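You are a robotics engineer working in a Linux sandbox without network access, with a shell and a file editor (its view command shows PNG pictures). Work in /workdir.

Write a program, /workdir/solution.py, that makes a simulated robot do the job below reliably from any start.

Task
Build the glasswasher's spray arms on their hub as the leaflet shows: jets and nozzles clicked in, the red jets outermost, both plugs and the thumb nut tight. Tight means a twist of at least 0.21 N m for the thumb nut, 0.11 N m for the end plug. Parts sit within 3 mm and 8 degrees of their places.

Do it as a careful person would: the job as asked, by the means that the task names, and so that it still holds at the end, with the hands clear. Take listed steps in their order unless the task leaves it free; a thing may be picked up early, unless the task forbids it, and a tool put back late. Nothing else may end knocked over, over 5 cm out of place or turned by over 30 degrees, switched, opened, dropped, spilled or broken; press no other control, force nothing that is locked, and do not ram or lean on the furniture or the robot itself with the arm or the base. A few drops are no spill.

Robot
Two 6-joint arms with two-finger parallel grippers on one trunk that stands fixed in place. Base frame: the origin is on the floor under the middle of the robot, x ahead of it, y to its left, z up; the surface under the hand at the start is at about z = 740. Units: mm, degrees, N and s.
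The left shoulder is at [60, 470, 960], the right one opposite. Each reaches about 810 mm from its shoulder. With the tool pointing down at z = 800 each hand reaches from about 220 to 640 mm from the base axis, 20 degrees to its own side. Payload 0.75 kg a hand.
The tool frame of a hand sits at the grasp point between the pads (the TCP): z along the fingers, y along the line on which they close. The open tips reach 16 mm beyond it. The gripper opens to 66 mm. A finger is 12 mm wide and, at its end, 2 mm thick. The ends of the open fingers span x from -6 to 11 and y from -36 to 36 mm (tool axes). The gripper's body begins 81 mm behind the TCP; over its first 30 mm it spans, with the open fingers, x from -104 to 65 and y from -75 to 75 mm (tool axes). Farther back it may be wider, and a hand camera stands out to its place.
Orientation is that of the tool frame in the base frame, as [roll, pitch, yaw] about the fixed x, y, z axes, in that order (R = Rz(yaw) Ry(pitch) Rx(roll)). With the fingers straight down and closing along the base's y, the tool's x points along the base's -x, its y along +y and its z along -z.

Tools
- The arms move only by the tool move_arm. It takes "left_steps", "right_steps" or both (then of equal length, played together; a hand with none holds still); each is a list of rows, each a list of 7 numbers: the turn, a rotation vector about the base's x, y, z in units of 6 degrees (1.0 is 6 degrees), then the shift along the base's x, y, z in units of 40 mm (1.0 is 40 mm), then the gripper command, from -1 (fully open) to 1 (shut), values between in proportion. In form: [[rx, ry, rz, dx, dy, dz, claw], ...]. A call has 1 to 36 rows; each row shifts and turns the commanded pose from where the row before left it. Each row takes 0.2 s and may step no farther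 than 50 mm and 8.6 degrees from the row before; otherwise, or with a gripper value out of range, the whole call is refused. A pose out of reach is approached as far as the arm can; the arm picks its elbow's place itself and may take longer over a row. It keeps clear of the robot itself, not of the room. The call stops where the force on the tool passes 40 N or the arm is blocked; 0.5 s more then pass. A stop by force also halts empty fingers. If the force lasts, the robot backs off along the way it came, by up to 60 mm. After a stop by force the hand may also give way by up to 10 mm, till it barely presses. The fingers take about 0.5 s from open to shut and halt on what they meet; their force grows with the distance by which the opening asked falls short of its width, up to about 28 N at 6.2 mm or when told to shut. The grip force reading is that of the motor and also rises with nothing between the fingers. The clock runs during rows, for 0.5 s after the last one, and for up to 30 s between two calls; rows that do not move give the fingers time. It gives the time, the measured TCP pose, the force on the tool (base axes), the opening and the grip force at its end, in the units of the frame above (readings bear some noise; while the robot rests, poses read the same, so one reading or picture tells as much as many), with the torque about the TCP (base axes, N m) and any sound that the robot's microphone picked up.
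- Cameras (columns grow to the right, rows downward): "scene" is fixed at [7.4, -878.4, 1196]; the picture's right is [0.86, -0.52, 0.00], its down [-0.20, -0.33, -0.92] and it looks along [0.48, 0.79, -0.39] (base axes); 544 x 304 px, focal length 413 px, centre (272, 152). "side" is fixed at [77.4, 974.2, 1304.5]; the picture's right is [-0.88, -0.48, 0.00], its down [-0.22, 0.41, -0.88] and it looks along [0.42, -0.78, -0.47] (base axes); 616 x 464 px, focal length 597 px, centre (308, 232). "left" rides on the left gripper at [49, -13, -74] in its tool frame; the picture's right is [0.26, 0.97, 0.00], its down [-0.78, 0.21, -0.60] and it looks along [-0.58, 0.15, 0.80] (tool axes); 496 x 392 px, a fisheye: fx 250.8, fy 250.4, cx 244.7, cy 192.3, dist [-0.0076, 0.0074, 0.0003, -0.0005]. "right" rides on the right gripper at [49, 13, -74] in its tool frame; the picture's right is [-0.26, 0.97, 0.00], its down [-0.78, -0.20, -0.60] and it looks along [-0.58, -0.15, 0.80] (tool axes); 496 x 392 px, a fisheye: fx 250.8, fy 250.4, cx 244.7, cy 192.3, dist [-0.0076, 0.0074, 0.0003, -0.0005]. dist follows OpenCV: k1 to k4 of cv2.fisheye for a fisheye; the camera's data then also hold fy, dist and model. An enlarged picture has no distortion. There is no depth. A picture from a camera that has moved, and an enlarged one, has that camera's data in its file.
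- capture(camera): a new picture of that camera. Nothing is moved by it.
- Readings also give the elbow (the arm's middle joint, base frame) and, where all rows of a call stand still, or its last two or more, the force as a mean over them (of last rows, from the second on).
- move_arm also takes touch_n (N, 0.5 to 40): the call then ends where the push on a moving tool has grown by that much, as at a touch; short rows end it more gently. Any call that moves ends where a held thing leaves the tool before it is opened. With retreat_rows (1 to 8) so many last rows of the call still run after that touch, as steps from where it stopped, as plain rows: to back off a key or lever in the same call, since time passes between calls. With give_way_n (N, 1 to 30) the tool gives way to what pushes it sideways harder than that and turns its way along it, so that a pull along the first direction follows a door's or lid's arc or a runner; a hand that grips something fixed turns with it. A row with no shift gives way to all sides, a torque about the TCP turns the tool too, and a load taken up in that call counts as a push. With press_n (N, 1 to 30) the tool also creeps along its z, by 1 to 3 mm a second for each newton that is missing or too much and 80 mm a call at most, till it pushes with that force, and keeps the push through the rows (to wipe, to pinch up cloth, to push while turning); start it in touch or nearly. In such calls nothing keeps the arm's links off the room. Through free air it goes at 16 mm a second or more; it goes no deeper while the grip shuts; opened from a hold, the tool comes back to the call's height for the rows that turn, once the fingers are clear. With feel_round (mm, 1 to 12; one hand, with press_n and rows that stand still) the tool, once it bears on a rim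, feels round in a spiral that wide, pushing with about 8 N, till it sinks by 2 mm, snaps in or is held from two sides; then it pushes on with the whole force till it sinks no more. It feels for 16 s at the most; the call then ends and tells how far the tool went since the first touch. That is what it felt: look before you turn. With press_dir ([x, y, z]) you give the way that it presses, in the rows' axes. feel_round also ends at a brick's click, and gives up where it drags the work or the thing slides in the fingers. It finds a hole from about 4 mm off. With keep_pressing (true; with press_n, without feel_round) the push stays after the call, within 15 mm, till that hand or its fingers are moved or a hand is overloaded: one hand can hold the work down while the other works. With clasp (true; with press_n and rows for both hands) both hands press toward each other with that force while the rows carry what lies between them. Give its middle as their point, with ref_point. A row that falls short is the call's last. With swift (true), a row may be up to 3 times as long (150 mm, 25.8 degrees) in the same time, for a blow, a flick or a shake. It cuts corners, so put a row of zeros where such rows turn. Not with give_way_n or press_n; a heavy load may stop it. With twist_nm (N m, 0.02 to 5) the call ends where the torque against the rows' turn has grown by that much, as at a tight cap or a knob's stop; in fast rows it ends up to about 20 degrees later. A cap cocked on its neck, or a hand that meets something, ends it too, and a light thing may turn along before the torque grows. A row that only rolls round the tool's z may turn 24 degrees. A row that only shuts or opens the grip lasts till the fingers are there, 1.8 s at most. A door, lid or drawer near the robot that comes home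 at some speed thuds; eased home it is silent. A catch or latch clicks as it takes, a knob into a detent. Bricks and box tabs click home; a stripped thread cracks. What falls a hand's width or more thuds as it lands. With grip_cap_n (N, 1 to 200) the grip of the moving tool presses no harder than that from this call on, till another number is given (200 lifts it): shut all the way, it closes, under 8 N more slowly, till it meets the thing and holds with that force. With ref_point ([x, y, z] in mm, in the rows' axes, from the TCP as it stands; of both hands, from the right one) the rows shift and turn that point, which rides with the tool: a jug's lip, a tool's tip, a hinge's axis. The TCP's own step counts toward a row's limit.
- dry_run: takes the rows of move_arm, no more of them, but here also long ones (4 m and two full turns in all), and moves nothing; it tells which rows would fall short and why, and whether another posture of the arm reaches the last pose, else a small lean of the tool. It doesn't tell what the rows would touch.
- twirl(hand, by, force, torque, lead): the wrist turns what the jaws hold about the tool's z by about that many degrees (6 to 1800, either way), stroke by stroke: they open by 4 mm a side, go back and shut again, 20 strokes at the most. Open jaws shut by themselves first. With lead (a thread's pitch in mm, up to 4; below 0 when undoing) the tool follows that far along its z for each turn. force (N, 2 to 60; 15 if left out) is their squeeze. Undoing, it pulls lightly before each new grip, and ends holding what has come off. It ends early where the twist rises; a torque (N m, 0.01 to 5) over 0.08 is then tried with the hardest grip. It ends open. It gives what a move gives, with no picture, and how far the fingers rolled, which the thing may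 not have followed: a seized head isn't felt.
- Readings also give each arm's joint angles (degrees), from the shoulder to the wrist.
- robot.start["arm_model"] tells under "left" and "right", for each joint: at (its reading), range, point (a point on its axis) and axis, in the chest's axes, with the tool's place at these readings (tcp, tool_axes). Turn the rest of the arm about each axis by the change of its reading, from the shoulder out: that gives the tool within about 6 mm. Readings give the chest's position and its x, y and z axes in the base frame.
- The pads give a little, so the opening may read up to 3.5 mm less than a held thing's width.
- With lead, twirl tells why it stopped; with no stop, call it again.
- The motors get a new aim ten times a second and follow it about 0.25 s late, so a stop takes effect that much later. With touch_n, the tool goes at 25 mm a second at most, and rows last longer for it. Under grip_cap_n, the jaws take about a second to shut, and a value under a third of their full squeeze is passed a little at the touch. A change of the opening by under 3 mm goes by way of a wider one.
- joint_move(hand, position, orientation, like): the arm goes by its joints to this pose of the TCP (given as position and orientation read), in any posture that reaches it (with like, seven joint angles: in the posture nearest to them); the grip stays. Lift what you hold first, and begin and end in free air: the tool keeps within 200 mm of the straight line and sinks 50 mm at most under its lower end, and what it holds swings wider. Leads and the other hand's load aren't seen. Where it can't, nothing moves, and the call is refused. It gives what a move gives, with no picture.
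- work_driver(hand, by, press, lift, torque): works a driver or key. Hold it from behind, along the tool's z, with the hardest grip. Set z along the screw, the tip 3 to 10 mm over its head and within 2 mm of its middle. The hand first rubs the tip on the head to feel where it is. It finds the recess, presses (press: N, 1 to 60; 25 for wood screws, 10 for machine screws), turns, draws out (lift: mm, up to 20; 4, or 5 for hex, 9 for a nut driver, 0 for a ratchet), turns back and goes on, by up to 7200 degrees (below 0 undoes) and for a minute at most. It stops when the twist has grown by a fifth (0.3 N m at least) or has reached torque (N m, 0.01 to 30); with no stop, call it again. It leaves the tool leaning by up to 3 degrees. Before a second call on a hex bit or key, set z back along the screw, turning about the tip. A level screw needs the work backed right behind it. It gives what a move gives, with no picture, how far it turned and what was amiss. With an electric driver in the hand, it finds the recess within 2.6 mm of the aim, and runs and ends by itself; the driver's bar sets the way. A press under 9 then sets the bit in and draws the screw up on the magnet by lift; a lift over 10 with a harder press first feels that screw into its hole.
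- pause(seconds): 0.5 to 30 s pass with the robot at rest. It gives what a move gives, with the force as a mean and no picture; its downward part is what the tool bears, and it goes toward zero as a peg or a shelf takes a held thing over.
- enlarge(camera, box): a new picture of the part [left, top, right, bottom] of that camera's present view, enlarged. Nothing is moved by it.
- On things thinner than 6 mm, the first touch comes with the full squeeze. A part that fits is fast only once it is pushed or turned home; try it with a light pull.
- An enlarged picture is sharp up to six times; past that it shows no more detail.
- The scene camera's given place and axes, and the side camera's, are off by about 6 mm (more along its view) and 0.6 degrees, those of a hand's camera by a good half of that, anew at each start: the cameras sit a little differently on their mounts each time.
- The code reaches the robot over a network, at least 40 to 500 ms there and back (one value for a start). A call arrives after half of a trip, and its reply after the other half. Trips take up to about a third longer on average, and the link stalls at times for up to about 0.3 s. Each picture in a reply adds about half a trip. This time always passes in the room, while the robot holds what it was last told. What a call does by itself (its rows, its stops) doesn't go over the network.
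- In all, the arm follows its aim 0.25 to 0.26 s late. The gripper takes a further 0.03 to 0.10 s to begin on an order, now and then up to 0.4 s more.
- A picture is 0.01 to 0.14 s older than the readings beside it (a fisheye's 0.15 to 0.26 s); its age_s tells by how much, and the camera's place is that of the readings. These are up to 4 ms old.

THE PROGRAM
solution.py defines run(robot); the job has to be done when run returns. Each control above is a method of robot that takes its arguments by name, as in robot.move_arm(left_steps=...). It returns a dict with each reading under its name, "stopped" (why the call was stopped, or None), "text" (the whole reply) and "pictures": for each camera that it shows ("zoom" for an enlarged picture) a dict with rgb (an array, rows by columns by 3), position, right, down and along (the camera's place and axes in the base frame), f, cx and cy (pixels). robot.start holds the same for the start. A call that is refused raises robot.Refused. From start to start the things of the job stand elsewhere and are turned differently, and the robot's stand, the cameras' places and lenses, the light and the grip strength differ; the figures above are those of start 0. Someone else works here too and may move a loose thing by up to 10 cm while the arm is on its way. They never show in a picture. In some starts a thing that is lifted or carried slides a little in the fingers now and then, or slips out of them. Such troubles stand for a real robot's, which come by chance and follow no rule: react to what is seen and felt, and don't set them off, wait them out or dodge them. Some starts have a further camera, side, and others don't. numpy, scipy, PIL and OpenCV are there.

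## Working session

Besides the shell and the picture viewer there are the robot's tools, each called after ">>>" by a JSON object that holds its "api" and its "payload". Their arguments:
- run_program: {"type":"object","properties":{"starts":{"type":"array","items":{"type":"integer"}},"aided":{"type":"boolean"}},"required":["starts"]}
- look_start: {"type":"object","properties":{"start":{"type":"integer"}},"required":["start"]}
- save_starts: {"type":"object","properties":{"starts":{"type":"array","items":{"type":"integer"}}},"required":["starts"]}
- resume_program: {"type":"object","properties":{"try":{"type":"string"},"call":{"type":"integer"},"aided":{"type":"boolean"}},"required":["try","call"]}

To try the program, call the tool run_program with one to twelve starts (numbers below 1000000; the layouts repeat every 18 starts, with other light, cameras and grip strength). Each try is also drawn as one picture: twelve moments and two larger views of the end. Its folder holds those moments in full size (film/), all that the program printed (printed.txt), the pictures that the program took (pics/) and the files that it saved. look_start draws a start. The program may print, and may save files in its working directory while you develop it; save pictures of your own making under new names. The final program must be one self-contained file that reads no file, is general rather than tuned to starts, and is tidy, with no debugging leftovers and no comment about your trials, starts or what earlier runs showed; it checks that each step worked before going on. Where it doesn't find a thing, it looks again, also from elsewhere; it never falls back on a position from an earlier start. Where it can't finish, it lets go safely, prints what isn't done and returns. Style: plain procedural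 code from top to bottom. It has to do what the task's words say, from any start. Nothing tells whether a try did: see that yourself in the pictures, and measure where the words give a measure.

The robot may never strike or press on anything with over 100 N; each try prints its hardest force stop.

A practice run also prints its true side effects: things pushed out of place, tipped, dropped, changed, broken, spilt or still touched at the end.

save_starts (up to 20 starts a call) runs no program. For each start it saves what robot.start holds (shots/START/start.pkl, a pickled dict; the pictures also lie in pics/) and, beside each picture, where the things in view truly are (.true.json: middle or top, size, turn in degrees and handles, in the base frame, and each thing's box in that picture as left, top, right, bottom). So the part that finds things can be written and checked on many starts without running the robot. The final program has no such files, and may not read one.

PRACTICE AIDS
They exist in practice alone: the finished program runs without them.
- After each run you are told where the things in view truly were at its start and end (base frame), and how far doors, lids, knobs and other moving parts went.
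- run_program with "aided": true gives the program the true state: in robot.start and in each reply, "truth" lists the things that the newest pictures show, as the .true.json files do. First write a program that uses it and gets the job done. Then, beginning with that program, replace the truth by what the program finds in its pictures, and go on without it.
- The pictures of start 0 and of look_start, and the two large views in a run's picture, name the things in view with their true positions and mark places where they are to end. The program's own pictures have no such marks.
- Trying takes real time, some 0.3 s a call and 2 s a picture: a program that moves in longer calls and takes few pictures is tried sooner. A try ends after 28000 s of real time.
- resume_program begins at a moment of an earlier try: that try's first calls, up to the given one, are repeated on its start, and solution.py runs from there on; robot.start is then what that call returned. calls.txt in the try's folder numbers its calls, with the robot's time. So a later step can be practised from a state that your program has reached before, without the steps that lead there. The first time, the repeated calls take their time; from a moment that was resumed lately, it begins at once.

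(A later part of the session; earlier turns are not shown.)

```bash
cd /workdir; cat dev/src/f_plan.py dev/src/g_act.py; grep -n "LEG" runs/037_start76/log.txt | tail -30 | cut -c1-170
```

```text
# ---------------------------------------------------------------- keeping clear

BODY_BALLS = np.array([(x, y, -96, 16) for x in (-22, -2, 16) for y in range(-60, 61, 24)]
                      + [(x, y, z, 18) for x, z in ((47, -88), (50, -115)) for y in (-24, 0, 24)]
                      + [(-88, 0, -114, 24), (-55, 0, -130, 24), (-25, 0, -125, 24), (0, 0, -145, 42), (0, 0, -200, 42)], float)


def hand_balls(opening):
    """Balls (x, y, z, radius in the tool's axes) that fill the gripper."""
    balls, table = [], np.array(FINGER)[::-1]
    for z in (15.6, 10, 2, -9, -24, -42, -62):
        back, front, inner, outer = (np.interp(z, table[:, 0], column) for column in table.T[1:])
        radius = (outer - inner) / 2
        balls += [(x, side * (opening / 2 + inner + radius), z, radius) for side in (-1, 1)
                  for x in np.linspace(back + radius, front - radius, 3)]
    return np.vstack([balls, BODY_BALLS])


def thing_balls(shape):
    """Balls, in its own axes, that cover a thing."""
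    points = grid(np.linspace(-1, 1, 2 * int(shape.blocks[:, 0].max() / 20) + 1),
                  np.linspace(-1, 1, 2 * int(shape.blocks[:, 1].max() / 20) + 1))
    radius = min(shape.blocks[:, 1].max(), 15)
    points = points * (shape.blocks[:, :2].max(0) - radius)
    return np.c_[points, np.full((len(points), 2), [min(shape.middle, radius - 2), radius])]


def points_of(thing):
    """Middles and radii of the balls that cover a thing where it is."""
    balls = thing_balls(thing.shape)
    return thing.place + balls[:, :3] @ thing.axes.T, balls[:, 3]


def obstacles(*without):
    return [thing for thing in world.room + world.trays + [world.hub] + world.loose + list(world.fitted.values())
            if not any(thing is other for other in without)]


def clearance(hand, joints, balls, things, far=40.0):
    """The least gap between the things and the forearm or the tool's balls, at each row of joint angles."""
    places, axes = pose_of(hand, joints)
    elbows, wrists = elbow_and_wrist(hand, joints)
    forearm = wrists[:, None] + np.array([[0.2], [0.4], [0.6]]) * (elbows - wrists)[:, None]
    points = np.hstack([places[:, None] + balls[:, :3] @ inverse(axes), forearm]).reshape(-1, 3)
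    radii, gaps = np.tile(np.r_[balls[:, 3], [40] * 3], len(joints)), np.full(len(points), far)
    x, y, bottom = points[:, 0].copy(), points[:, 1].copy(), points[:, 2] - radii - far
    for thing in things:
        span, top = thing.shape.reach + far + radii, thing.place[2] + thing.shape.height
        top = top if thing.axes[2, 2] > 0.999 else top + thing.shape.reach
        near = np.flatnonzero((bottom < top) & (np.abs(x - thing.place[0]) < span) & (np.abs(y - thing.place[1]) < span))
        gaps[near] = np.minimum(gaps[near], distance_to(thing, points[near]) - radii[near])
    return gaps.reshape(len(joints), -1).min(1)


def carried_balls(hand):
    balls = hand_balls(hand.opening if hand.held is None else hand.span)
    if hand.held is None:
        return balls
    own = thing_balls(hand.held.shape)
    return np.vstack([balls, np.c_[hand.hold[0] + own[:, :3] @ hand.hold[1].T, own[:, 3]]])


def detour(hand, start, goal):
    """A short path of joint angles to the goal that rises over, or draws back from, whatever is in the way."""
    length = path_lengths(hand, np.linspace(start, goal, 12))[-1]
    count = int(np.clip(length / 18, 3, 70))
    nodes = grid(np.arange(count), np.arange(20), np.arange(3))
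    joints = (start + nodes[:, :1] / (count - 1) * (goal - start) + nodes[:, 1:2] * [0, -1.8, 0, 0, 1.8, 0]
              + nodes[:, 2:] * [0, -7.0, 14, 0, -7, 0])
    joints[:, 4] = np.clip(joints[:, 4], min(start[4], goal[4], 16), max(start[4], goal[4], 116))
    gaps = clearance(hand, joints, carried_balls(hand), obstacles(hand.held))
    toll = 1 + ((40 - gaps) / 13) ** 4 + 1e4 * (joint_margin(hand, joints) < -4)
    a, b = cKDTree(nodes).query_pairs(1.8, output_type="ndarray").T
    lengths = norm((nodes[a] - nodes[b]) * [length / count + 1, 15, 45]) * (toll[a] + toll[b])
    before = dijkstra(coo_matrix((lengths, (a, b)), shape=(len(nodes),) * 2), False, 0, True)[1]
    chain = [(count - 1) * 60]
    while chain[-1]:
        chain.append(before[chain[-1]])
    path = joints[chain[::-1]]
    padded = np.vstack([2 * path[0] - path[:0:-1], path, 2 * path[-1] - path[-2::-1]])
    return gaussian_filter1d(padded, 1.0, axis=0)[len(path):2 * len(path) - 1]


def crowding(hand, path):
    """How far and for how long a path of joint angles comes too close to things or to the joints' limits."""
    lengths = path_lengths(hand, path)
    joints = along(path, lengths, np.arange(0, lengths[-1], 6))
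    gaps = clearance(hand, joints, carried_balls(hand), obstacles(hand.held), 5)
    return (np.maximum(5 - gaps, 0) ** 2).sum() + (np.minimum(joint_margin(hand, joints) + 3, 0) ** 2).sum()


def way_out(hand, joints):
    """The freest straight way from a pose: backward, upward or aside."""
    place, axes = pose_of(hand, joints)
    ways = unit(np.vstack([-axes[:, 2], UP - axes[:, 2], UP, 0.2 * UP + heading(np.arange(0, 360, 45))]))
    return min(joints_of(hand, place + np.linspace(0, 90, 7)[:, None] * ways[:, None], axes),
               key=lambda path: crowding(hand, path))


def route(hand, goal):
    """The joint angles that lead to the goal; a narrow place at either end is left or entered in a straight line."""
    start = true_joints(hand)
    paths = [np.vstack([start, detour(hand, start, goal)])]
    if crowding(hand, paths[0]) > 25:
        paths += [np.vstack([first, detour(hand, first[-1], last[-1]), last[::-1]])
                  for first in (start[None], way_out(hand, start)) for last in (goal[None], way_out(hand, goal))]
        log("route tight", np.array([crowding(hand, path) for path in paths]))  #DBG
    return min(paths, key=lambda path: crowding(hand, path))[1:]


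# ---------------------------------------------------------------- choosing grips

# A grip is (lean from the part's axis, extra height, azimuth about that axis, roll). Its style is what stays the same
# when the part is carried; a roll of 90 degrees holds a lying part by its ends.
STYLES = np.vstack([grid(np.arange(-172.5, 181, 7.5), [0, 3.5], [0], [0]), grid([0], [0, 1.5], [0], [-90, 90])])
GRIP_DEPTH, GAP, HOVER, SPARE_REACH = 4.5, 4.0, 42.0, 9.0


def is_endwise(grip):
    return np.abs(np.asarray(grip)[..., 3]) > 45


def grip_width(thing, grip):
    return thing.shape.height if is_endwise(grip) else thing.shape.width


def grip_pose(thing, grip):
    """The tool's pose on a thing; the tips stay above the foot of the band by which it is held."""
    lean, extra, azimuth, roll = np.moveaxis(np.asarray(grip, float), -1, 0)
    low, high = thing.shape.band
    low += np.maximum(1.5 + (thing.shape.width / 2 + GAP) * np.abs(np.sin(np.radians(roll))), high - low - 14)
    cosine, sine = np.cos(np.radians(lean)), np.abs(np.sin(np.radians(lean)))
    height = np.where(cosine > 0, np.minimum(low + GRIP_DEPTH * cosine + 5 * sine + extra, max(high, 8) + 2 * cosine),
                      np.minimum(low + 5, thing.shape.height - 2 + GRIP_DEPTH * cosine - 5 * sine) - extra)
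    height, depth = np.where(is_endwise(grip), thing.shape.middle, height), GRIP_DEPTH - extra * is_endwise(grip)
    axes = thing.axes @ tool_axes(azimuth, lean, roll)
    return thing.place + height[..., None] * thing.axes[:, 2] - apply(axes, FINGERTIP - depth[..., None] * UP), axes


def pose_costs(hand, places, axes, opening, things, rise=15.0):
    """What each pose of the tool costs: awkward postures, narrow room and poses that failed before cost more.

    Up on the work the arm has to keep some reach to spare, for corrections.
    """
    joints, tilt, aloft = joints_of(hand, places, axes), tilt_of(-axes[..., 2]), places[:, 2] > TABLE + 75
    before = joints_of(hand, places - HOVER * axes[..., 2], axes)
    spare = SPARE_REACH * aloft[:, None] * unit(elbow_and_wrist(hand, joints)[1] - hand.shoulder)
    margin = np.min([joint_margin(hand, joints_of(hand, places + shift, axes)) for shift in (spare, rise * UP)], 0)
    margin = np.minimum(margin, joint_margin(hand, joints))
    good = (margin > 1.5) & (joint_margin(hand, before) > -3) & (tilt < 63)
    costs = np.full(len(places), np.inf)
    if good.any():
        balls = hand_balls(min(66, opening))
        balls[:, 3] += np.interp(balls[:, 2], [-90, 0, 10], [4, -1, -2])
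        room = np.minimum(clearance(hand, joints[good], balls, things, 15),
                          clearance(hand, before[good], hand_balls(min(66, opening + 22)), things, 15))
        costs[good] = 8 * np.exp(-room) + 0.5 * np.exp(-room / 6)
    for place, failed in hand.failures:
        costs += 2.0 * (norm(places - place) < 35) * ((axes * failed).sum((1, 2)) > 2.75)
    return (costs + (tilt / 45) ** 4 + 0.5 * (axes[:, 2, 0] > 0.1) + 3 * np.exp(-np.maximum(margin, 0) / 5)
            + aloft * (np.maximum(30 - joints[:, 2], 0) / 4) ** 2 + (joints[:, 3] / 200) ** 2 + (joints[:, 5] / 200) ** 2)


def grip_costs(hand, thing, grips, things, gap=GAP, rise=15.0):
    if thing.shape.small and thing.axes[2, 2] < 0.7:
        things = things + [new_thing("ground", middle_of(thing) + lowest_point(thing, thing.axes) * UP)]
    shallow = grips[:, 1] * (0.25 if thing.shape.height < 10 else 0.03)
    shallow = shallow + (np.maximum(np.abs(grips[:, 0]) - 35, 0) / 10) ** 2 * (thing.shape.stem > 0 and is_aloft(thing))
    return (pose_costs(hand, *grip_pose(thing, grips), grip_width(thing, grips[0]) + 2 * gap, things, rise)
            + ((grips[:, 0] - 10) / 90) ** 2 + shallow + (wrap(grips[:, 3], 90) / 10) ** 2 + is_endwise(grips))


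def best_grips(thing, things, gap=GAP, may_roll=False):
    """By hand and style, the cost of the best grip on a thing in this pose, and that grip."""
    may_roll = may_roll and (not thing.shape.round or abs(thing.axes[2, 2]) < 0.5)
    turns = grid([0], [0], np.arange(0, 360, 12 if thing.shape.round else 180), np.arange(-12, 13, 6) if may_roll else [0])
    grips = (STYLES[:, None] + turns).reshape(-1, 4)
    likely = tilt_of(-grip_pose(thing, grips)[1][..., 2]) < 63
    costs = np.full((len(world.hands), len(grips)), np.inf)
    for own, hand in zip(costs, world.hands):
        for group in filter(np.any, (likely & is_endwise(grips), likely & ~is_endwise(grips))):
            own[group] = grip_costs(hand, thing, grips[group], things, gap, headroom(thing))
    costs = costs.reshape(len(world.hands), len(STYLES), -1)
    return Record(costs=costs.min(2), grips=grips[np.arange(len(STYLES)) * len(turns) + costs.argmin(2)])


# ---------------------------------------------------------------- moving the hands

def park_joints(hand):
    return joints_of(hand, np.array([340, hand.side * 560, 980]), tool_axes(hand.side * 10, -10))


def lead(hand, joints):
    """Takes the hand through free air; False if the move was stopped or the hand didn't get there."""
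    hand.bias = np.zeros(6)
    for _ in range(2):
        if not follow([(hand, route(hand, joints))], rest=1):
            return False
        if norm(true_pose(hand)[0] - pose_of(hand, joints)[0]) < 20:
            return True
        log("STUCK", hand.name, true_joints(hand), joints)  #DBG
        anchor(hand)
    return False


def park(hand):
    """Takes the hand to its own side; False if it doesn't get there."""
    return np.abs(true_joints(hand) - park_joints(hand)).max() < 8 or lead(hand, park_joints(hand))


def travel(hand, place, axes):
    """Takes the hand to a pose with the other hand out of its way."""
    return park(next(other for other in world.hands if other is not hand)) and lead(hand, joints_of(hand, place, axes))


def glide(hand, place, axes, speed=12.0, **options):
    """A short straight move; False if it was stopped."""
    here, held = true_pose(hand)
    share = np.linspace(0, 1, int(norm(place - here) / 15) + 2)[1:, None]
    waypoints = joints_of(hand, here + share * (place - here), turn(share * turn_of(axes @ held.T)) @ held)
    done = follow([(hand, waypoints)], speed, **options)
    log("      glide", (true_pose(hand)[0] - place), "F", np.array(reading(hand, "force")), options.get("force", ""))  #DBG
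    return done


def settle(hand, place, axes, tolerance, tries=4):
    """Glides to a pose in free air and corrects what sag and friction leave over; False if it doesn't get there."""
    for attempt in range(tries):
        if not glide(hand, place, axes):
            return False
        here, held = true_pose(hand)
        miss = norm((here + held @ FINGERTIP - place - axes @ FINGERTIP) * [1, 1, 0.4])
        hand.bias = np.clip(hand.bias + 0.45 * (true_joints(hand) - joints_of(hand, place, axes)), -1, 1)
        if miss < tolerance + 0.15 * attempt or miss > tolerance + 2.5 and norm(reading(hand, "force")) > 18:
            break
    if miss > tolerance + 2.5:
        log("UNSETTLED", miss)  #DBG
        anchor(hand)
    return miss <= tolerance + 2.5


def relax(hand):
    """Takes the strain out of the joints, so that the hand stays where it is when it lets go."""
    read = joints_of(hand, *read_pose(hand))
    play([(hand, within_rows(hand, np.linspace(hand.command, read - sag_and_friction(read)[0] - hand.bias / 2, 3)[1:]))])


def back_off(hand, distance=HOVER):
    place, axes = true_pose(hand)
    return glide(hand, place - distance * axes[:, 2], axes, 20, rest=1)


def set_jaws(hand, opening):
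    hand.opening = float(np.clip(opening, 0, 66))
    play([(hand, np.tile(hand.command, (3, 1)))])


def is_gripped(hand):
    """Whether the opening of the shut fingers is that of the thing they reached for."""
    return -4.5 < reading(hand, "opening") - hand.span < 1


def held_pose(hand):
    place, axes = true_pose(hand)
    return posed(hand.held, place + axes @ hand.hold[0], axes @ hand.hold[1])


def note_hold(hand, thing, place, axes):
    """Notes how the thing sits in the tool when that has this pose."""
    hand.hold = (axes.T @ (thing.place - place), axes.T @ thing.axes)


def tool_for(hand, place, axes):
    """The tool's pose that brings the held thing to this pose."""
    tool = axes @ hand.hold[1].T
    return place - tool @ hand.hold[0], tool


462: 949.4 LEG 12 rinse arm [481.8 509.9 745.6] left [  0.    3.5 180.    0. ]  to [399.5  98.9 851.4] cost 0.57
480: 974.9 LEG 13 nozzle [311.4 257.4 737.4] left [  0.    3.5 324.    0. ]  to [458.1 105.5 859.5] cost 0.56
503:1001.4 LEG 14 nozzle [ 550. -424.  740.] right [ 22.5   3.5 324.    0. ]  to [339.3  92.7 859.3] cost 0.8
505:1010.0 LEG 14 nozzle [ 424. -178.  744.] right [22.5  3.5 84.   0. ]  to [339.3  92.7 859.3] cost 0.95
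533:1055.8 LEG None nozzle [ 336. -440.  740.] right [ 0.  0. 12.  0.]  to [300. -40. 740.] cost 4.02
544:1086.1 LEG 15 nozzle [298.  -41.5 740.2] left [ 15.    3.5 264.    0. ]  to [513.  108.6 860.9] cost 0.5
569:1129.9 LEG None nozzle [ 549.1 -414.9  743.4] right [  0.    1.5  24.  -90. ]  to [ 550.  -439.4  747. ] cost 14.97
581:1163.8 LEG None nozzle [ 541.3 -438.5  742.8] right [  0.    1.5  24.  -90. ]  to [ 540.  -439.4  747. ] cost 14.88
592:1191.3 LEG None nozzle [ 524.8 -439.1  743.1] right [  0.    1.5  24.  -90. ]  to [ 520.  -439.4  747. ] cost 14.84
605:1220.3 LEG None nozzle [ 519.4 -440.4  742.9] right [  0.    1.5  24.  -90. ]  to [ 520.  -439.4  747. ] cost 14.83
617:1246.2 LEG None nozzle [ 521.7 -439.8  743.1] right [  0.    1.5  24.  -90. ]  to [ 520.  -439.4  747. ] cost 14.83
629:1276.2 LEG None nozzle [ 519.4 -439.7  741.9] right [  0.    1.5  36.  -90. ]  to [ 520.  -439.4  747. ] cost 19.97
640:1305.1 LEG None nozzle [ 518.9 -438.1  743.1] right [  0.    1.5  36.  -90. ]  to [ 520.  -439.4  747. ] cost 14.84
652:1331.5 LEG None nozzle [ 520.7 -439.   743.3] right [  0.    1.5  36.  -90. ]  to [ 520.  -439.4  747. ] cost 12.91
663:1357.4 LEG None nozzle [ 501.5 -439.8  742.9] right [  0.    1.5  36.  -90. ]  to [ 500.  -439.4  747. ] cost 14.81
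674:1383.2 LEG None nozzle [ 498.2 -438.8  742.9] right [  0.    1.5  36.  -90. ]  to [ 500.  -439.4  747. ] cost 14.81
716:1468.2 LEG 16 nozzle [ 538. -448.  740.] right [15.   3.5  0.   0. ]  to [283.7  88.8 860.8] cost 0.53
718:1483.3 LEG None nozzle [ 542.2 -438.5  742.7] right [  0.    1.5   0.  -90. ]  to [ 540.  -439.4  747. ] cost 14.89
729:1512.1 LEG None nozzle [ 531.9 -438.5  743.5] right [  0.    1.5   0.  -90. ]  to [ 530.  -439.4  747. ] cost 14.86
742:1540.7 LEG None nozzle [ 533.3 -439.5  743.2] right [  0.    1.5   0.  -90. ]  to [ 530.  -439.4  747. ] cost 14.86
753:1568.2 LEG None nozzle [ 519.  -440.3  743.5] right [  0.    1.5   0.  -90. ]  to [ 520.  -439.4  747. ] cost 14.84
765:1598.2 LEG None nozzle [ 509.8 -440.   743. ] right [  0.    1.5   0.  -90. ]  to [ 510.  -439.4  747. ] cost 14.82
777:1627.3 LEG None nozzle [ 503.  -440.1  743.5] right [  0.    1.5   0.  -90. ]  to [ 500.  -439.4  747. ] cost 12.89
790:1654.6 LEG None nozzle [ 491.5 -441.2  743.6] right [  0.    1.5   0.  -90. ]  to [ 490.  -439.4  747. ] cost 12.88
801:1682.9 LEG None nozzle [ 492.8 -440.   743.5] right [  0.    1.5   0.  -90. ]  to [ 490.  -439.4  747. ] cost 12.88
812:1709.6 LEG None nozzle [ 488.1 -440.4  742.9] right [  0.    1.5   0.  -90. ]  to [ 490.  -439.4  747. ] cost 14.81
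823:1738.2 LEG None nozzle [ 487.6 -440.2  743.5] right [  0.    1.5   0.  -90. ]  to [ 490.  -439.4  747. ] cost 14.81
834:1765.8 LEG None nozzle [ 488.6 -441.8  745.1] right [  0.    1.5   0.  -90. ]  to [ 490.  -439.4  747. ] cost 12.14
845:1794.5 LEG None nozzle [ 488.4 -439.7  743.4] right [  0.    1.5   0.  -90. ]  to [ 490.  -439.4  747. ] cost 12.88
858:1824.7 LEG None nozzle [ 490.1 -439.5  743.5] right [  0.    1.5   0.  -90. ]  to [ 490.  -439.4  747. ] cost 12.88
```

```bash
cd /workdir; cat dev/src/d_things.py dev/src/i_hub.py; cat dev/ld.py
```

```text
# ---------------------------------------------------------------- the things of the job

def block(length, width, corner, low, high, wall=np.inf):
    """A rounded box for keeping clear of; with a wall it is hollow."""
    return length / 2, width / 2, corner, low, high, wall


def drum(radius, low, high, wall=np.inf):
    return block(2 * radius, 2 * radius, radius, low, high, wall)


def shape_of(solids, blocks, **more):
    blocks = np.array(blocks, float)
    height, spread = blocks[:, 4].max(), (norm(blocks[:, :2] - blocks[:, 2:3]) + blocks[:, 2]).max()
    return Record(**{"solids": solids, "blocks": blocks, "height": height, "middle": height / 2, "spread": spread,
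                     "reach": np.hypot(spread, height) + 1, "round": solids[0].round, "small": spread < 30, "hue": None,
                     "stem": 0.0, **more})


def stemmed(profile, hue, marks=(), smooth=()):
    """A jet, nozzle or plug: a head that the fingers hold, on a stem."""
    (radius, stem), (_, shoulder), height = profile[4], profile[5], profile[-1][1]
    return shape_of([lathe(profile, marks, 1.5, smooth)], [drum(profile[3][0], 0, stem), drum(radius, stem, height)],
                    profile=profile, hue=hue, stem=stem, width=2 * radius, band=(stem, shoulder))


def bush(profile, hue):
    radius, height = np.max(profile, 0)
    return shape_of([lathe(profile, step=2)], [drum(radius, 0, height)], profile=profile, hue=hue, width=2 * radius,
                    band=(0, height))


def spray_arm(length, width, end, height, slot, holes):
    corners = np.vstack([circle(width / 2), circle(end, length / 2 - end), circle(end, end - length / 2)])
    outline = cv2.convexHull(corners.astype(np.float32))[:, 0].astype(float)
    holes = [rectangle(*slot)] + [circle(radius, side * x) for x, radius in holes for side in (-1, 1)]
    return shape_of([prism(outline, 0, height, holes)], [block(length, width / 2 + end, end, 0, height),
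                                                         block(length / 3, width, 5, 0, height)],
                    width=width, band=(0, height))


def spindle(radius, flat):
    return np.clip(circle(radius, count=64), [-radius, -flat], [radius, flat])


def space(length, width, low, high):
    """A box that is only kept clear of."""
    return shape_of([prism(rectangle(9, 9), low, high)], [block(length, width, 0, low, high)])


def tray(length, width, floor, rim):
    return shape_of([prism(rectangle(length - 4, width - 4, 12), rim - 3, rim - 2, step=8, foot=False)],
                    [block(length, width, 12, 0, floor), block(length, width, 12, 0, rim, 5)])


JET = [(0, 0), (3.5, 0), (5, 3), (5, 8.5), (9, 8.5), (9, 19.6), (6, 22.8), (0, 22.8)]
NOZZLE = [(0, 0), (2.6, 0), (4, 2.8), (4, 7.9), (7, 7.9), (7, 18), (4, 21.1), (0, 21.1)]
PLUG = [(0, 0), (5.3, 0), (7.75, 2.5), (7.75, 10.1), (12.55, 10.1), (12.5, 29.9), (11.15, 32.4), (0, 32.4)]
SCREEN = [(18.6, 0), (58.4, 0), (58.4, 8.3), (55.25, 8.3), (55.25, 0.5), (23.6, 0.5), (23.6, 26), (18.6, 26)]
SHAPES = {
    "hub": shape_of([prism(rectangle(200, 140, 2), 0, 10), lathe([(0, 10), (18, 10), (18, 48), (15, 54), (0, 54)], step=2),
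                     prism(spindle(10, 7.2), 54, 127, step=1.5), prism(spindle(8, 5.2), 127, 130, step=1.5, foot=False),
                     lathe([(0, 130), (4, 130), (4, 151), (3, 152), (0, 152)], step=1.5)],
                    [block(200, 140, 2, 0, 10), drum(18, 10, 54), drum(10, 54, 130), drum(4, 130, 152)], middle=10),
    "table": shape_of([prism(rectangle(600, 1200), -1, 0, step=10, foot=False)], [block(600, 1200, 0, -40, 0)]),
    "ground": space(3000, 3000, -200, 0),
    "crossbar": space(260, 1260, 0, 110),
    "leaflet": space(330, 460, -100, 0),
    "round the plate": space(224, 164, 0, 1),
    "under the wash arm": space(400, 96, 0, 1),
    "under the rinse arm": space(76, 310, 0, 1),
    "boss": shape_of([lathe([(0, 10), (18, 10), (18, 48), (0, 48)])], [drum(18, 10, 54)], width=36, band=(16, 30)),
    "spot": shape_of([lathe([(0, 0), (4, 0), (4, 1), (0, 1)])], [drum(4, 0, 1)], width=0, band=(0, 1)),
    "mat tray": tray(384, 240, 8, 13),
    "steel tray": tray(326, 232, 4, 11),
    "rack": shape_of([prism(rectangle(140, 190, 5), 0, 10, step=6, foot=False)], [block(140, 190, 5, 0, 10)]),
    "scrap screen": shape_of([lathe(SCREEN, step=3), veil(rectangle(35, 7) + [38, -3.6])],
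                             [drum(58.5, 0, 2), drum(58.5, 0, 8.3, 4), drum(23.6, 0, 26)], profile=SCREEN,
                             width=47.2, band=(6, 26)),
    "bearing ring": bush([(10.5, 0), (20, 0), (20, 12), (11.5, 12), (10.5, 11)], None),
    "spacer sleeve": bush([(10.35, 0), (15, 0), (15, 26), (11.35, 26), (10.35, 25.2)], 143),
    "thrust washer": bush([(4.5, 0), (15, 0), (15, 8), (5.5, 8), (4.5, 7)], 25),
    "thumb nut": bush([(0, 0), (16, 0), (16, 16.7), (16, 18.7), (0, 20)], 42),
    "wash arm": spray_arm(360, 46, 17.5, 22, (20.8, 14.8), [(48, 5.8), (80, 5.8), (112, 5.8), (162, 8.4)]),
    "rinse arm": spray_arm(280, 36, 11, 16, (14.8, 20.8), [(60, 4.6), (115, 4.6)]),
    "end plug": stemmed(PLUG, "black", smooth=[5]),
    "blue jet": stemmed(JET, 221, [(3.15, 22.9)]),
    "red jet": stemmed(JET, 2, [(3.15, 22.9)]),
    "nozzle": stemmed(NOZZLE, 47, [(2.45, 21.2)]),
}
FLOORS = {"mat tray": 8, "steel tray": 4, "rack": 14, "hub": 11}

# The leaflet's steps: the part, the step whose part carries it (None: the hub), and its place and turn on that.
WASH_ARM, RINSE_ARM = 2, 12
ARM_PLAY = 4.5  # degrees by which an arm turns on the spindle
STEPS = ([("scrap screen", None, (0, 0, 12), 0), ("bearing ring", None, (0, 0, 54), 0), ("wash arm", None, (0, 0, 66), 0)]
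         + [("end plug", WASH_ARM, (x, 0, 11.9), 0) for x in (-162, 162)]
         + [("red jet", WASH_ARM, (x, 0, 13.5), 0) for x in (-112, 112)]
         + [("blue jet", WASH_ARM, (x, 0, 13.5), 0) for x in (-48, 48, -80, 80)]
         + [("spacer sleeve", None, (0, 0, 88), 0), ("rinse arm", None, (0, 0, 114), 90)]
         + [("nozzle", RINSE_ARM, (x, 0, 8.1), 0) for x in (-60, 60, -115, 115)]
         + [("thrust washer", None, (0, 0, 130), 0), ("thumb nut", None, (0, 0, 138), 0)])


def new_thing(kind, place, axes=np.eye(3)):
    return Record(kind=kind, shape=SHAPES[kind], place=np.array(place, float), axes=axes, proud=0.0, turned=0.0,
                  looks=0)


def posed(thing, place, axes):
    return Record(**{**vars(thing), "place": place, "axes": axes})


def move_to(thing, pose):
    thing.place, thing.axes = pose.place, pose.axes


def carrier_of(step):
    """What the step's part goes on: as it was seen if it is fitted, else where it is going to be."""
    under = STEPS[step][1]
    return world.hub if under is None else world.fitted.get(under) or seat_of(under)


def seat_of(step):
    (kind, _, place, yaw), carrier = STEPS[step], carrier_of(step)
    return new_thing(kind, carrier.place + carrier.axes @ place, carrier.axes @ about(2, yaw))


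def loose_for(step):
    return [part for part in world.loose if part.kind == STEPS[step][0]]


def middle_of(thing):
    return thing.place + thing.shape.middle * thing.axes[..., 2]


def lowest_point(part, axes):
    """The height of a small part's lowest point over its middle, when it has these axes."""
    radii, heights = np.transpose(part.shape.profile)
    return ((heights - part.shape.middle) * axes[2, 2] - radii * norm(axes[:2, 2])).min()


def box_distance(a, b):
    return np.hypot(np.maximum(a, 0), np.maximum(b, 0)) + np.minimum(np.maximum(a, b), 0)


def side_distance(box, local):
    """How far points in a thing's axes lie outside the plan of one of its blocks."""
    length, width, corner, _, _, wall = box
    flat = box_distance(np.abs(local[..., 0]) - length + corner, np.abs(local[..., 1]) - width + corner) - corner
    return np.maximum(flat, -wall - flat)


def distance_to(thing, points):
    """How far the points lie outside the thing's blocks; negative inside."""
    local = (points - thing.place) @ thing.axes
    return np.min([box_distance(side_distance(box, local), np.maximum(box[3] - local[..., 2], local[..., 2] - box[4]))
                   for box in thing.shape.blocks], 0)


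def plan_distance(thing, points):
    """How far the points lie beside the thing, seen from above."""
    flat = (points[..., :2] - middle_of(thing)[:2]) @ about(2, bearing(thing.axes[:, 0]))[:2, :2]
    if thing.axes[2, 2] < 0.99 and thing.shape.round:
        return norm(flat) - max(thing.shape.spread, thing.shape.middle) - 2
    return np.min([side_distance(box, flat) for box in thing.shape.blocks], 0)


def floor_height(points, floors):
    """The height of the table, or of the tray, rack or hub's plate on it, at the points."""
    heights = np.full(points.shape[:-1], TABLE)
    for thing in floors:
        heights[plan_distance(thing, points) < 0] = TABLE + FLOORS[thing.kind]
    return heights


def is_on_spindle(part):
    return norm((part.place - world.hub.place)[:2]) < 12


def headroom(part):
    """How far a part has to rise to come free: off the spindle, or else off the table or out of its hole."""
    return max(15, is_on_spindle(part) * (world.hub.place[2] + 166 - part.place[2]))


def is_aloft(part):
    """Whether a part is up on the work and not on the table."""
    return middle_of(part)[2] > TABLE + 45


# ---------------------------------------------------------------- a site for the hub

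def keep_out(site):
    """The areas that have to be free for sliding the hub to a site and for building on it there."""
    way = np.linspace(world.hub.place, site, int(norm(site - world.hub.place) / 25) + 2)
    return ([new_thing("round the plate", place, world.hub.axes) for place in way]
            + [new_thing(kind, site, world.hub.axes) for kind in ("under the wash arm", "under the rinse arm")])


def in_the_way(areas):
    """The loose parts that reach into the areas; the parts that go on before the arms may lie under these."""
    early = [kind for kind, *_ in STEPS[:WASH_ARM + 1]]
    return [part for part in world.loose if intrudes(part, areas[:-2] if part.kind in early else areas)]


def site_costs(sites):
    """How awkward it is to build at each site; the plugs and the nut need a hand nearly straight above them."""
    def reach(offsets):
        points = sites[:, None] + np.array(offsets) @ world.hub.axes.T
        return np.min([norm((points - hand.shoulder)[..., :2]) for hand in world.hands], 0).max(1)

    way = np.linspace(world.hub.place, sites, 6)
    rim = way[:, :, None] + edge_of(rectangle(200, 140), 0, 20)[:, :3] @ world.hub.axes.T
    gaps, shift = np.min([plan_distance(tray, rim).min(2) for tray in world.trays], 0), norm(sites - world.hub.place)
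    free = ((gaps[-1] > 18) & (gaps > np.minimum(gaps[0] - 1, 18)).all(0) & (plan_distance(world.table, rim[-1]).max(1) < -12)
            & (sites[:, 0] - np.abs(world.hub.axes[0, :2] * [162, 129]).max() > 225))
    screws, nozzles = np.maximum(reach([(162, 0, 0), (-162, 0, 0)]), reach([(0, 0, 0)]) + 8), reach([(0, 115, 0), (0, -115, 0)])
    return (np.where(free | (shift < 1), 0, np.inf) + (np.maximum(screws - 570, 0) / 22) ** 2
            + (np.maximum(nozzles - 620, 0) / 30) ** 2 + shift / 400 + 1.0 * (shift > 1)
            + np.min([swing_strain(hand, sites) for hand in world.hands], 0) / 2)


def building_cost(site):
    """What it costs to clear the site and to put the screen and both arms on there; thought through, not done."""
    hub, loose, areas = world.hub, world.loose, keep_out(site)
    cost = 0.6 * len(in_the_way(areas))
    world.loose = [posed(part, part.place, part.axes) for part in loose if not part.shape.small]
    for part in in_the_way(areas):
        leg = plan_way(part, None, areas)
        cost += leg.cost + 1
        move_to(part, leg.goal or part)
    cost += np.interp(plan_hub_slide(site).cost, [0, 5, 15], [0, 1.7, 12]) if norm(site - hub.place) > 1 else 0
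    world.hub = posed(hub, site, hub.axes)
    for step in (0, WASH_ARM, RINSE_ARM):
        cost += sum(min(plan_way(part, seat_of(step), keep_out(site)).cost, 60) / 1.5 for part in loose_for(step))
        world.loose = [part for part in world.loose if part.kind != STEPS[step][0]]
        world.fitted[step] = seat_of(step)
    world.hub, world.loose, world.fitted = hub, loose, {}
    return cost


def choose_site():
    """The place for the hub where building costs least, with the cost of getting it there."""
    sites = np.vstack([world.hub.place, grid(np.arange(320, 600, 10), np.arange(-450, 451, 10), [world.hub.place[2]])])
    costs, best = site_costs(sites), (np.inf, world.hub.place)
    for _ in range(40):
        index = costs.argmin()
        if costs[index] + 3 >= best[0]:
            break
        best = min(best, (costs[index] + building_cost(sites[index]), sites[index]), key=lambda option: option[0])
        costs[(norm(sites - sites[index]) < 35) & (np.arange(len(sites)) > 0)], costs[index] = np.inf, np.inf
    log("site", best, site_costs(best[1][None]))  #DBG
    return best[1]


def plan_hub_slide(site):
    """The slide to the site, or as far toward it as one grip serves."""
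    legs = [(plan_slide(world.hub, world.hub.place + share * (site - world.hub.place)), share) for share in (1, 0.75, 0.5, 0.25)]
    return min(legs, key=lambda option: option[0].cost - 12 * option[1])[0]


# offline loader: exec sources, load a run
import sys,glob,os
sys.path.insert(0,'/workdir/dev'); from v import montage,write
for _f in sorted(glob.glob('/workdir/dev/src/[a-z]_*.py')): exec(compile(open(_f).read(),_f,'exec'))
exec(open('/workdir/dev/src/dbg.py').read())
def log(*a): print(*[round(float(x),2) if isinstance(x,(float,np.floating)) else x for x in a])
def load(run):
    D=pickle.load(open(f'/workdir/runs/{run}/log.pkl','rb'))
    world.hands=[Record(**h,opening=66.,held=None,bias=np.zeros(6),failures=[],span=0.) for h in D['hands']]; world.reading={}
    V=[]
    for d in D['views']:
        v=Record(**d); v.hand=[h for h in world.hands if h.name==d['hand']][0]; v.rgb=cv2.imdecode(np.frombuffer(v.png,np.uint8),1) if 'png' in d else cv2.imread(f'/workdir/runs/{run}/views/{v.number}.png'); V.append(v)
    DBG.extra=D.get('extra')
    return V
def show(V,cols=4,name='o',scale=1):
    M=montage([getattr(v,'im',v.rgb) for v in V],cols,names=[v.number for v in V])
    write(f'/workdir/dev/{name}.png',cv2.resize(M,None,fx=scale,fy=scale,interpolation=cv2.INTER_AREA))
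def draw(view,things,others=(),col=(255,0,255),scale=1):
    im=getattr(view,'im',view.rgb).copy()
    for t in things:
        p,u,n=visible_edges(t,view,[t]+list(others))
        for a in u: cv2.circle(im,tuple(np.round(a*16).astype(int)),14,col,-1,cv2.LINE_AA,4)
    view.im=im
def old(run,cal):
    "pictures of the early experiments as views"
    load(cal); set_calibration(np.load(f'/workdir/runs/{cal}/cal.npy'),[]); V=[]
    for i,e in enumerate(pickle.load(open(f'/workdir/runs/{run}/log.pkl','rb'))['log']):
        p=e['pic']; h=min(world.hands,key=lambda h:norm(p['position']-e['read'][h.name+'_position']))
        axes=camera_axes(p)@h.given_mount[1].T
        v=Record(hand=h,rgb=p['rgb'],lens=lens_of(p),opening=e['read'][h.name+'_opening'],joints=joints_of(h,p['position']-axes@h.given_mount[0],axes),number=i,name=e['name'],truth=e['truth'],pic=p,read=e['read'])
        locate_view(v); V.append(v)
    return V
def survey_of(s):
    V=load(f'sv{s}'); set_calibration(np.load(f'/workdir/runs/sv{s}/cal.npy'),V); return V
def shape_fit(make,x0,views,sd,reaches=(14,10,7,5,4,3,2.5,2),others=lambda x:[]):
    "make(x)->list of things; GN on all parameters with nearest-sample correspondences"
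    from scipy.spatial import cKDTree
    x=np.array(x0,float); sd=np.array(sd,float)
    for v in views: prepare(v)
    for reach in reaches:
        T=make(x); TT=[make(x+0.05*e) for e in np.eye(len(x))]; A=[];G=[];S=[]
        for v in views:
            for k,t in enumerate(T):
                p,u,n=visible_edges(t,v,T)
                if len(p)<5: continue
                g,s=nearest_edges(v,u,n,reach); J=[]
                for T2 in TT:
                    t2=T2[k]; e=np.vstack([outline_seen_from(so,(v.place-t2.place)@t2.axes) for so in t2.shape.solids]); P=t2.place+e[:,:3]@t2.axes.T
                    d,i=cKDTree(P).query(p); tang=e[i,3:]@t2.axes.T; q=P[i]+tang*((p-P[i])*tang).sum(1)[:,None]
                    J.append(((project(v,q)-u)*n).sum(1)/0.05*(d<.3))
                A.append(np.array(J).T);G.append(g);S.append(s)
        A=np.vstack(A);G=np.concatenate(G);S=np.concatenate(S); st=np.zeros(len(x))
        for _ in range(6):
            w=S/(1+((G-A@st)/(0.4*reach))**2)**2; N=A.T@(w[:,None]*A)+np.diag(sd**-2.); st=np.linalg.solve(N,A.T@(w*G)-(x-x0)/sd**2)
        x=x+st
    return x,np.sqrt(np.diag(np.linalg.inv(N)))
def body(solids,place,axes=np.eye(3),reach=250,middle=10): return Record(shape=Record(solids=solids,reach=reach,middle=middle),place=np.array(place,float),axes=axes)
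def truths(V):
    T=[]
    for v in V:
        for t in v.truth or []:
            if not any(t['name']==u['name'] and norm(np.subtract(t['centre'],u['centre']))<12 for u in T): T.append(t)
    return T
def state(run,tag):
    "views of a run with the world of a checkpoint"
    V=load(run); d,_=pickle.load(open(f'/workdir/runs/{run}/cp_{tag}.pkl','rb')); vars(world).update(d)
    for t in world.loose+list(world.fitted.values())+[world.hub]: t.shape=SHAPES[t.kind]; t.turned=getattr(t,'turned',0.); t.looks=getattr(t,'looks',0)
    for h in world.hands: h.failures=getattr(h,'failures',[])
    for v in V: v.hand=[h for h in world.hands if h.name==v.hand.name][0]
    return V
```

```bash
cd /workdir; cat dev/src/h_moves.py; sed -n 498,582p runs/037_start76/log.txt | grep -v glide | cut -c1-190
```

```text
# ---------------------------------------------------------------- planning a part's way

NO_WAY = Record(cost=np.inf, goal=None)


def widened(thing, margin):
    """The area that a thing covers, with a margin."""
    blocks = thing.shape.blocks[:1] + [margin, margin, margin, 0, 0, 0]
    return Record(place=thing.place, axes=thing.axes, shape=shape_of(thing.shape.solids, blocks))


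def intrudes(part, areas):
    points, radii = points_of(part)
    return any((plan_distance(area, points) < radii).any() for area in areas)


def staying(part):
    """The loose parts that are not moved to make room for this one: small ones make room for large ones."""
    return [other for other in world.loose if other is not part and (part.shape.small or not other.shape.small)]


def blockers(part, poses):
    """The small parts that have to be moved before a large one can take these poses."""
    areas = [] if part.shape.small else [widened(pose, 20) for pose in poses]
    return [other for other in world.loose if other.shape.small and intrudes(other, areas)]


def room_at(points, things):
    """How far points on the table lie from the things, the hub, the trays' rims and the table's edge."""
    return np.min([plan_distance(thing, points) for thing in things + [world.hub]]
                  + [np.abs(plan_distance(tray, points) + 2) - 3 for tray in world.trays]
                  + [-plan_distance(world.table, points) - 10, distance_to(world.leaflet, points)], 0)


def waiting_poses(part, avoid, hands):
    """A few good poses, with their tolls, in which the part can wait within reach of all these hands."""
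    places = grid(np.arange(280, 660, 10), np.arange(-700, 701, 10), [TABLE])
    places[:, 2] = floor_height(places, world.trays)
    unfit = places[:, 2] > TABLE + (6 if part.shape.hue == "black" else 10)  # the rack, and black on the dark mat
    room = np.where(unfit, 0, room_at(places, avoid + staying(part)))
    poses, tree = [], cKDTree(places[:, :2])
    for yaw in [0] if part.shape.round else range(0, 180, 15):
        spare, lines = room - part.shape.spread, [(places - hand.shoulder) * [1, 1, 0] for hand in hands]
        reach = [norm(line) for line in lines]
        if not part.shape.round:
            length = np.linspace(-1, 1, 25)[:, None] * (part.shape.spread - 10) * heading(yaw)
            cells = tree.query((places[:, None] + length)[..., :2], distance_upper_bound=8)[1]
            spare = np.r_[room, 0][cells].min(1) - part.shape.width / 2
            reach = [60 + np.hypot(np.maximum(np.abs(line @ heading(yaw)) - 90, 0), line @ heading(yaw + 90)) for line in lines]
        tolls = np.maximum(np.max(reach, 0) - 570, 0) / 30 + norm(places - part.place) / (300 if len(hands) == 1 else 1500)
        tolls = np.where(spare > 3, tolls + 5 * np.exp(-spare / 8), np.inf)
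        for _ in range(3 if part.shape.round else 1):
            if np.isfinite(tolls.min()):
                poses.append((tolls.min(), posed(part, places[tolls.argmin()], about(2, yaw))))
                tolls[norm(places - places[tolls.argmin()]) < 70] = np.inf
    poses = sorted(poses, key=lambda pose: pose[0])[:5]
    return poses + (tipped_poses(poses[:2], 90) if part.axes[2, 2] < 0.5 and part.shape.small else [])


def tipped_poses(poses, tilt):
    """The part tipped over by so many degrees, in all directions, at the places of these upright poses."""
    sides = about(2, np.arange(0, 360, 45 if tilt < 180 else 360)) @ about(1, tilt)
    return [(toll, posed(pose, pose.place - lowest_point(pose, axes) * UP - pose.shape.middle * axes[:, 2], axes))
            for toll, pose in poses for axes in sides]


def handle_of(thing):
    """Where a thing is pushed along: the hub by its boss, a part by a spot on its top."""
    if thing.kind == "hub":
        return new_thing("boss", thing.place)
    return new_thing("spot", thing.place + thing.shape.height * thing.axes[:, 2])


def swing_strain(hand, places):
    """A cost for drawing the hub to these places: the arm's first joint is too weak to draw it across the arm."""
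    lever = np.cross(world.hub.place - hand.shoulder, unit((places - world.hub.place) * [1, 1, 0]))[..., 2]
    return 2 * (lever / 400) ** 6


def plan_slide(thing, place):
    """The best hand and grip for sliding a thing to a place; the hub is too heavy to follow by friction alone."""
    grips, best = grid(np.arange(-52.5, 53, 7.5), [0], np.arange(0, 360, 12), [0]), NO_WAY
    for hand in world.hands:
        worst = np.zeros(len(grips))
        for there in np.linspace(thing.place, place, 4):
            now = posed(thing, there, thing.axes)
            worst = np.maximum(worst, grip_costs(hand, handle_of(now), grips, obstacles(thing) + [now] * (thing is world.hub), 7, 25))
        if thing is world.hub:
            worst += swing_strain(hand, place) + 5 * np.cos(np.radians(grips[:, 2] - bearing(place - thing.place))) ** 4
        if worst.min() < best.cost:
            best = Record(cost=worst.min(), part=thing, hand=hand, grip=grips[worst.argmin()], goal=now, slides=True)
    return best


def sliding_places(part):
    """Places to which a flat part can be slid."""
    points, radii = points_of(part)
    shifts = np.array([length * heading(way) for length in ((20, 60) if part.shape.round else (50, 90, 130))
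                       for way in range(0, 360, 20)])
    gaps = room_at(points + np.linspace(0, 1, 14)[:, None, None, None] * shifts[:, None], staying(part)) - radii
    return part.place + shifts[(gaps > np.minimum(gaps[0] - 1, 10)).all((0, 2))]


def way_of(part, goal):
    return [posed(part, place, part.axes) for place in np.linspace(part.place, goal.place, 6)[1:]]


def plan_fetch(part, end, things, limit):
    """The cheapest slide under a limit that brings a part to where it can be gripped."""
    best = Record(cost=limit)
    for place in sliding_places(part):
        there = posed(part, place, part.axes)
        grips = best_grips(there, things, may_roll=True).costs
        rest = (4 + len(blockers(part, way_of(part, there)))
                + (min((grips + end.costs).min(), grips.min() + end.costs.min() + 9) if end else grips.min() + 2))
        if rest < best.cost:
            leg = plan_slide(part, place)
            best = min(best, Record(**{**vars(leg), "cost": rest + leg.cost / 2}), key=lambda option: option.cost)
    return best if best.cost < limit else NO_WAY


def plan_way(part, seat, avoid):
    """The first leg of the cheapest way to the seat, or just out of the way if there is no seat.

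    A leg keeps one grip; between two legs the part waits on the table.
    """
    def leg(first, second, goal, more):
        costs = first.costs + second.costs
        best = np.unravel_index(costs.argmin(), costs.shape)
        return Record(cost=costs[best] + more, part=part, hand=world.hands[best[0]], grip=first.grips[best], goal=goal,
                      slides=False)

    things = obstacles(part)
    start, end = best_grips(part, things, may_roll=True), seat and best_grips(seat, things, 3)
    legs = [NO_WAY, leg(start, end, seat, 0)] if seat else [NO_WAY]
    things = obstacles(*world.loose) + staying(part)
    if legs[-1].cost > 5 and np.isfinite(start.costs.min()):
        taker, shunned = world.hands[start.costs.min(1).argmin()], [] if seat and not part.shape.round else avoid
        stops = [Record(toll=toll + len(blockers(part, [pose])), pose=pose, on=best_grips(pose, things),
                        off=best_grips(pose, things, may_roll=True))
                 for hands in (world.hands, [taker]) for toll, pose in waiting_poses(part, shunned, hands)]
        onward = np.array([leg(stop.off, end, seat, 3).cost if seat else 0 for stop in stops])
        if seat:
            between = np.array([[leg(a.off, b.on, None, 3 + b.toll).cost for b in stops] for a in stops])
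            onward = np.minimum(onward, (between + onward).min(-1, initial=np.inf))
        legs += [leg(start, stop.on, stop.pose, rest + stop.toll / 2) for stop, rest in zip(stops, onward)]
    best = min(legs, key=lambda option: option.cost)
    if best.cost > (25 if part.shape.small else 7) and start.costs.min() > 3 and not part.shape.stem and part.axes[2, 2] > 0.9:
        best = min(best, plan_fetch(part, end, things, best.cost), key=lambda option: option.cost)
    if best.goal is not None and best.goal is not seat:
        poses = way_of(part, best.goal) if best.slides else [best.goal]
        for other in blockers(part, poses):
            return plan_way(other, None, avoid + [widened(pose, 22) for pose in poses])
    return best


 997.5     at 0 6  [ 0.5 -0.2 -2.3] snap [-2.8  1.6  9.6]
1001.4   carrier v 171 [399.   98.2 850.8] d [-1.3  0.1 -1. ] [ 0.3  0.1 -0.4] sup 0.7 245
1001.4   seated? 13 v 173 [-0.3 -0.1  0.7] tilt 1.6 sup 0.84 toll 0.0
1001.4 CHECKPOINT 13 call 653
1001.4 LEG 14 nozzle [ 550. -424.  740.] right [ 22.5   3.5 324.    0. ]  to [339.3  92.7 859.3] cost 0.8
1010.0   inspect nozzle v 174 [ 549.1 -414.9  743.4] d [-0.9  9.1  3.4] tilt 90.87 sup 0.8 0.88
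1010.0 LEG 14 nozzle [ 424. -178.  744.] right [22.5  3.5 84.   0. ]  to [339.3  92.7 859.3] cost 0.95
1025.4   inspect nozzle v 175 [ 422.5 -175.8  742. ] d [-1.5  2.2 -2. ] tilt 0.53 sup 0.72 0.79
1032.5   grip 12.7 32.9
1037.5   held v 176 [ 0.3  0.7 -0.1] [-0.2 -0.1  0.1] sup 0.72 toll 0.0
1037.5   carrier v 177 [397.7  97.3 853.4] d [-1.3 -0.9  1.6] [ 0.3  0.  -0.2] sup 0.73 333
1045.3     at 0 0  [ 0.  -0.5  3.3]  [-0.5 -1.2  4.4]
1046.1     at 0 3  [-0.1 -0.4  1.3]  [-1.9 -5.1  6.5]
1049.1     at 0 3 wiggle [-0.1  0.1 -0.9]  [-2.6 -4.8  5.6]
1049.1   held v 179 [ 0.3 -0.2 -0.3] [-0.1  2.   0.1] sup 0.83 toll 0.0
1049.1   carrier v 180 [398.3  98.2 852.8] d [ 0.7  0.9 -0.6] [ 0.4 -3.7  0.5] sup 0.77 223
1049.1     entered? [-0.1  0.8  3.9] tilt 5.08
1051.9        move_arm  {'heard': 'snap'}
1051.9     at 0 6  [-0.3  0.6  1.7] snap [3.2 4.9 9.9]
1055.8   carrier v 182 [398.5  97.7 853. ] d [ 0.2 -0.6  1.2] [ 0.3 -0.2 -0.1] sup 0.67 366
1055.8   seated? 14 v 184 [-0.5  0.4  1. ] tilt 0.65 sup 0.87 toll 0.0
1055.8 CHECKPOINT 14 call 687
1055.8 LEG None nozzle [ 336. -440.  740.] right [ 0.  0. 12.  0.]  to [300. -40. 740.] cost 4.02
1070.1   inspect nozzle v 185 [ 335.7 -440.3  738.5] d [-0.3 -0.3 -1.5] tilt 0.53 sup 0.92 0.88
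1074.2   grip 12.4 33.2
1079.6   held v 186 [-1.1  0.3 -0.4] [ 0.1 -0.6  0. ] sup 0.9 toll 0.0
1086.1   inspect nozzle v 187 [298.  -41.5 740.2] d [ 0.1 -0.   0.3] tilt 0.48 sup 0.89 0.88
1086.1 LEG 15 nozzle [298.  -41.5 740.2] left [ 15.    3.5 264.    0. ]  to [513.  108.6 860.9] cost 0.5
1104.7   inspect nozzle v 188 [298.5 -40.9 737.5] d [ 0.6  0.6 -2.7] tilt 0.34 sup 0.82 0.85
1110.6   grip 12.1 32.5
1115.4   held v 189 [-0.9  0.5 -0.8] [ 0. -0. -0.] sup 0.64 toll 0.0
1115.4   carrier v 190 [399.1  98.4 850.2] d [ 0.6  0.7 -1.5] [ 0.3 -0.3  0.3] sup 0.77 391
1120.0     at 0 0  [-0.6 -0.2  1.6]  [ 0.6 -0.5  1.6]
1120.9     at 0 3  [-0.4 -0.1 -1.7]  [-2.8  3.   3.4]
1123.9     at 0 3 wiggle [-0.3 -0.  -1.9]  [ 5.8 -4.7  3.1]
1123.9   held v 192 [-0.  -0.  -0.5] [ 0.1 -0.1 -0. ] sup 0.82 toll 0.0
1123.9   carrier v 193 [399.2  98.  850.1] d [ 0.1 -0.3 -0.1] [-0.2  3.5  0.1] sup 0.76 347
1123.9     entered? [ 0.4 -0.3  5.6] tilt 3.34
1126.2        move_arm  {'heard': 'snap'}
1126.2     at 0 6  [ 0.3 -0.4 -2.4] snap [-2.6  0.6  7.1]
1129.9   carrier v 195 [399.   98.2 850.2] d [-0.2  0.2 -1.6] [ 0.2 -0.  -0.6] sup 0.79 370
1129.9   seated? 15 v 197 [-0.9 -0.4  0.9] tilt 2.14 sup 0.91 toll 0.0
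1129.9 CHECKPOINT 15 call 730
1129.9 LEG None nozzle [ 549.1 -414.9  743.4] right [  0.    1.5  24.  -90. ]  to [ 550.  -439.4  747. ] cost 14.97
1146.6   inspect nozzle v 198 [ 548.6 -413.7  743.2] d [-0.5  1.2 -0.2] tilt 90.53 sup 0.74 0.91
1153.9   grip 19.8 33.3
1157.5   held v 199 [ 1.1  0.9 -0.9] [0.8 0.  0.3] sup 0.87 toll 0.0
1163.8   inspect nozzle v 200 [ 541.3 -438.5  742.8] d [-7.4  0.1 -1.5] tilt 90.19 sup 0.74 0.91
1163.8 LEG None nozzle [ 541.3 -438.5  742.8] right [  0.    1.5  24.  -90. ]  to [ 540.  -439.4  747. ] cost 14.88
1175.7   inspect nozzle v 201 [ 542.5 -438.4  743. ] d [1.2 0.1 0.2] tilt 89.95 sup 0.73 0.85
```

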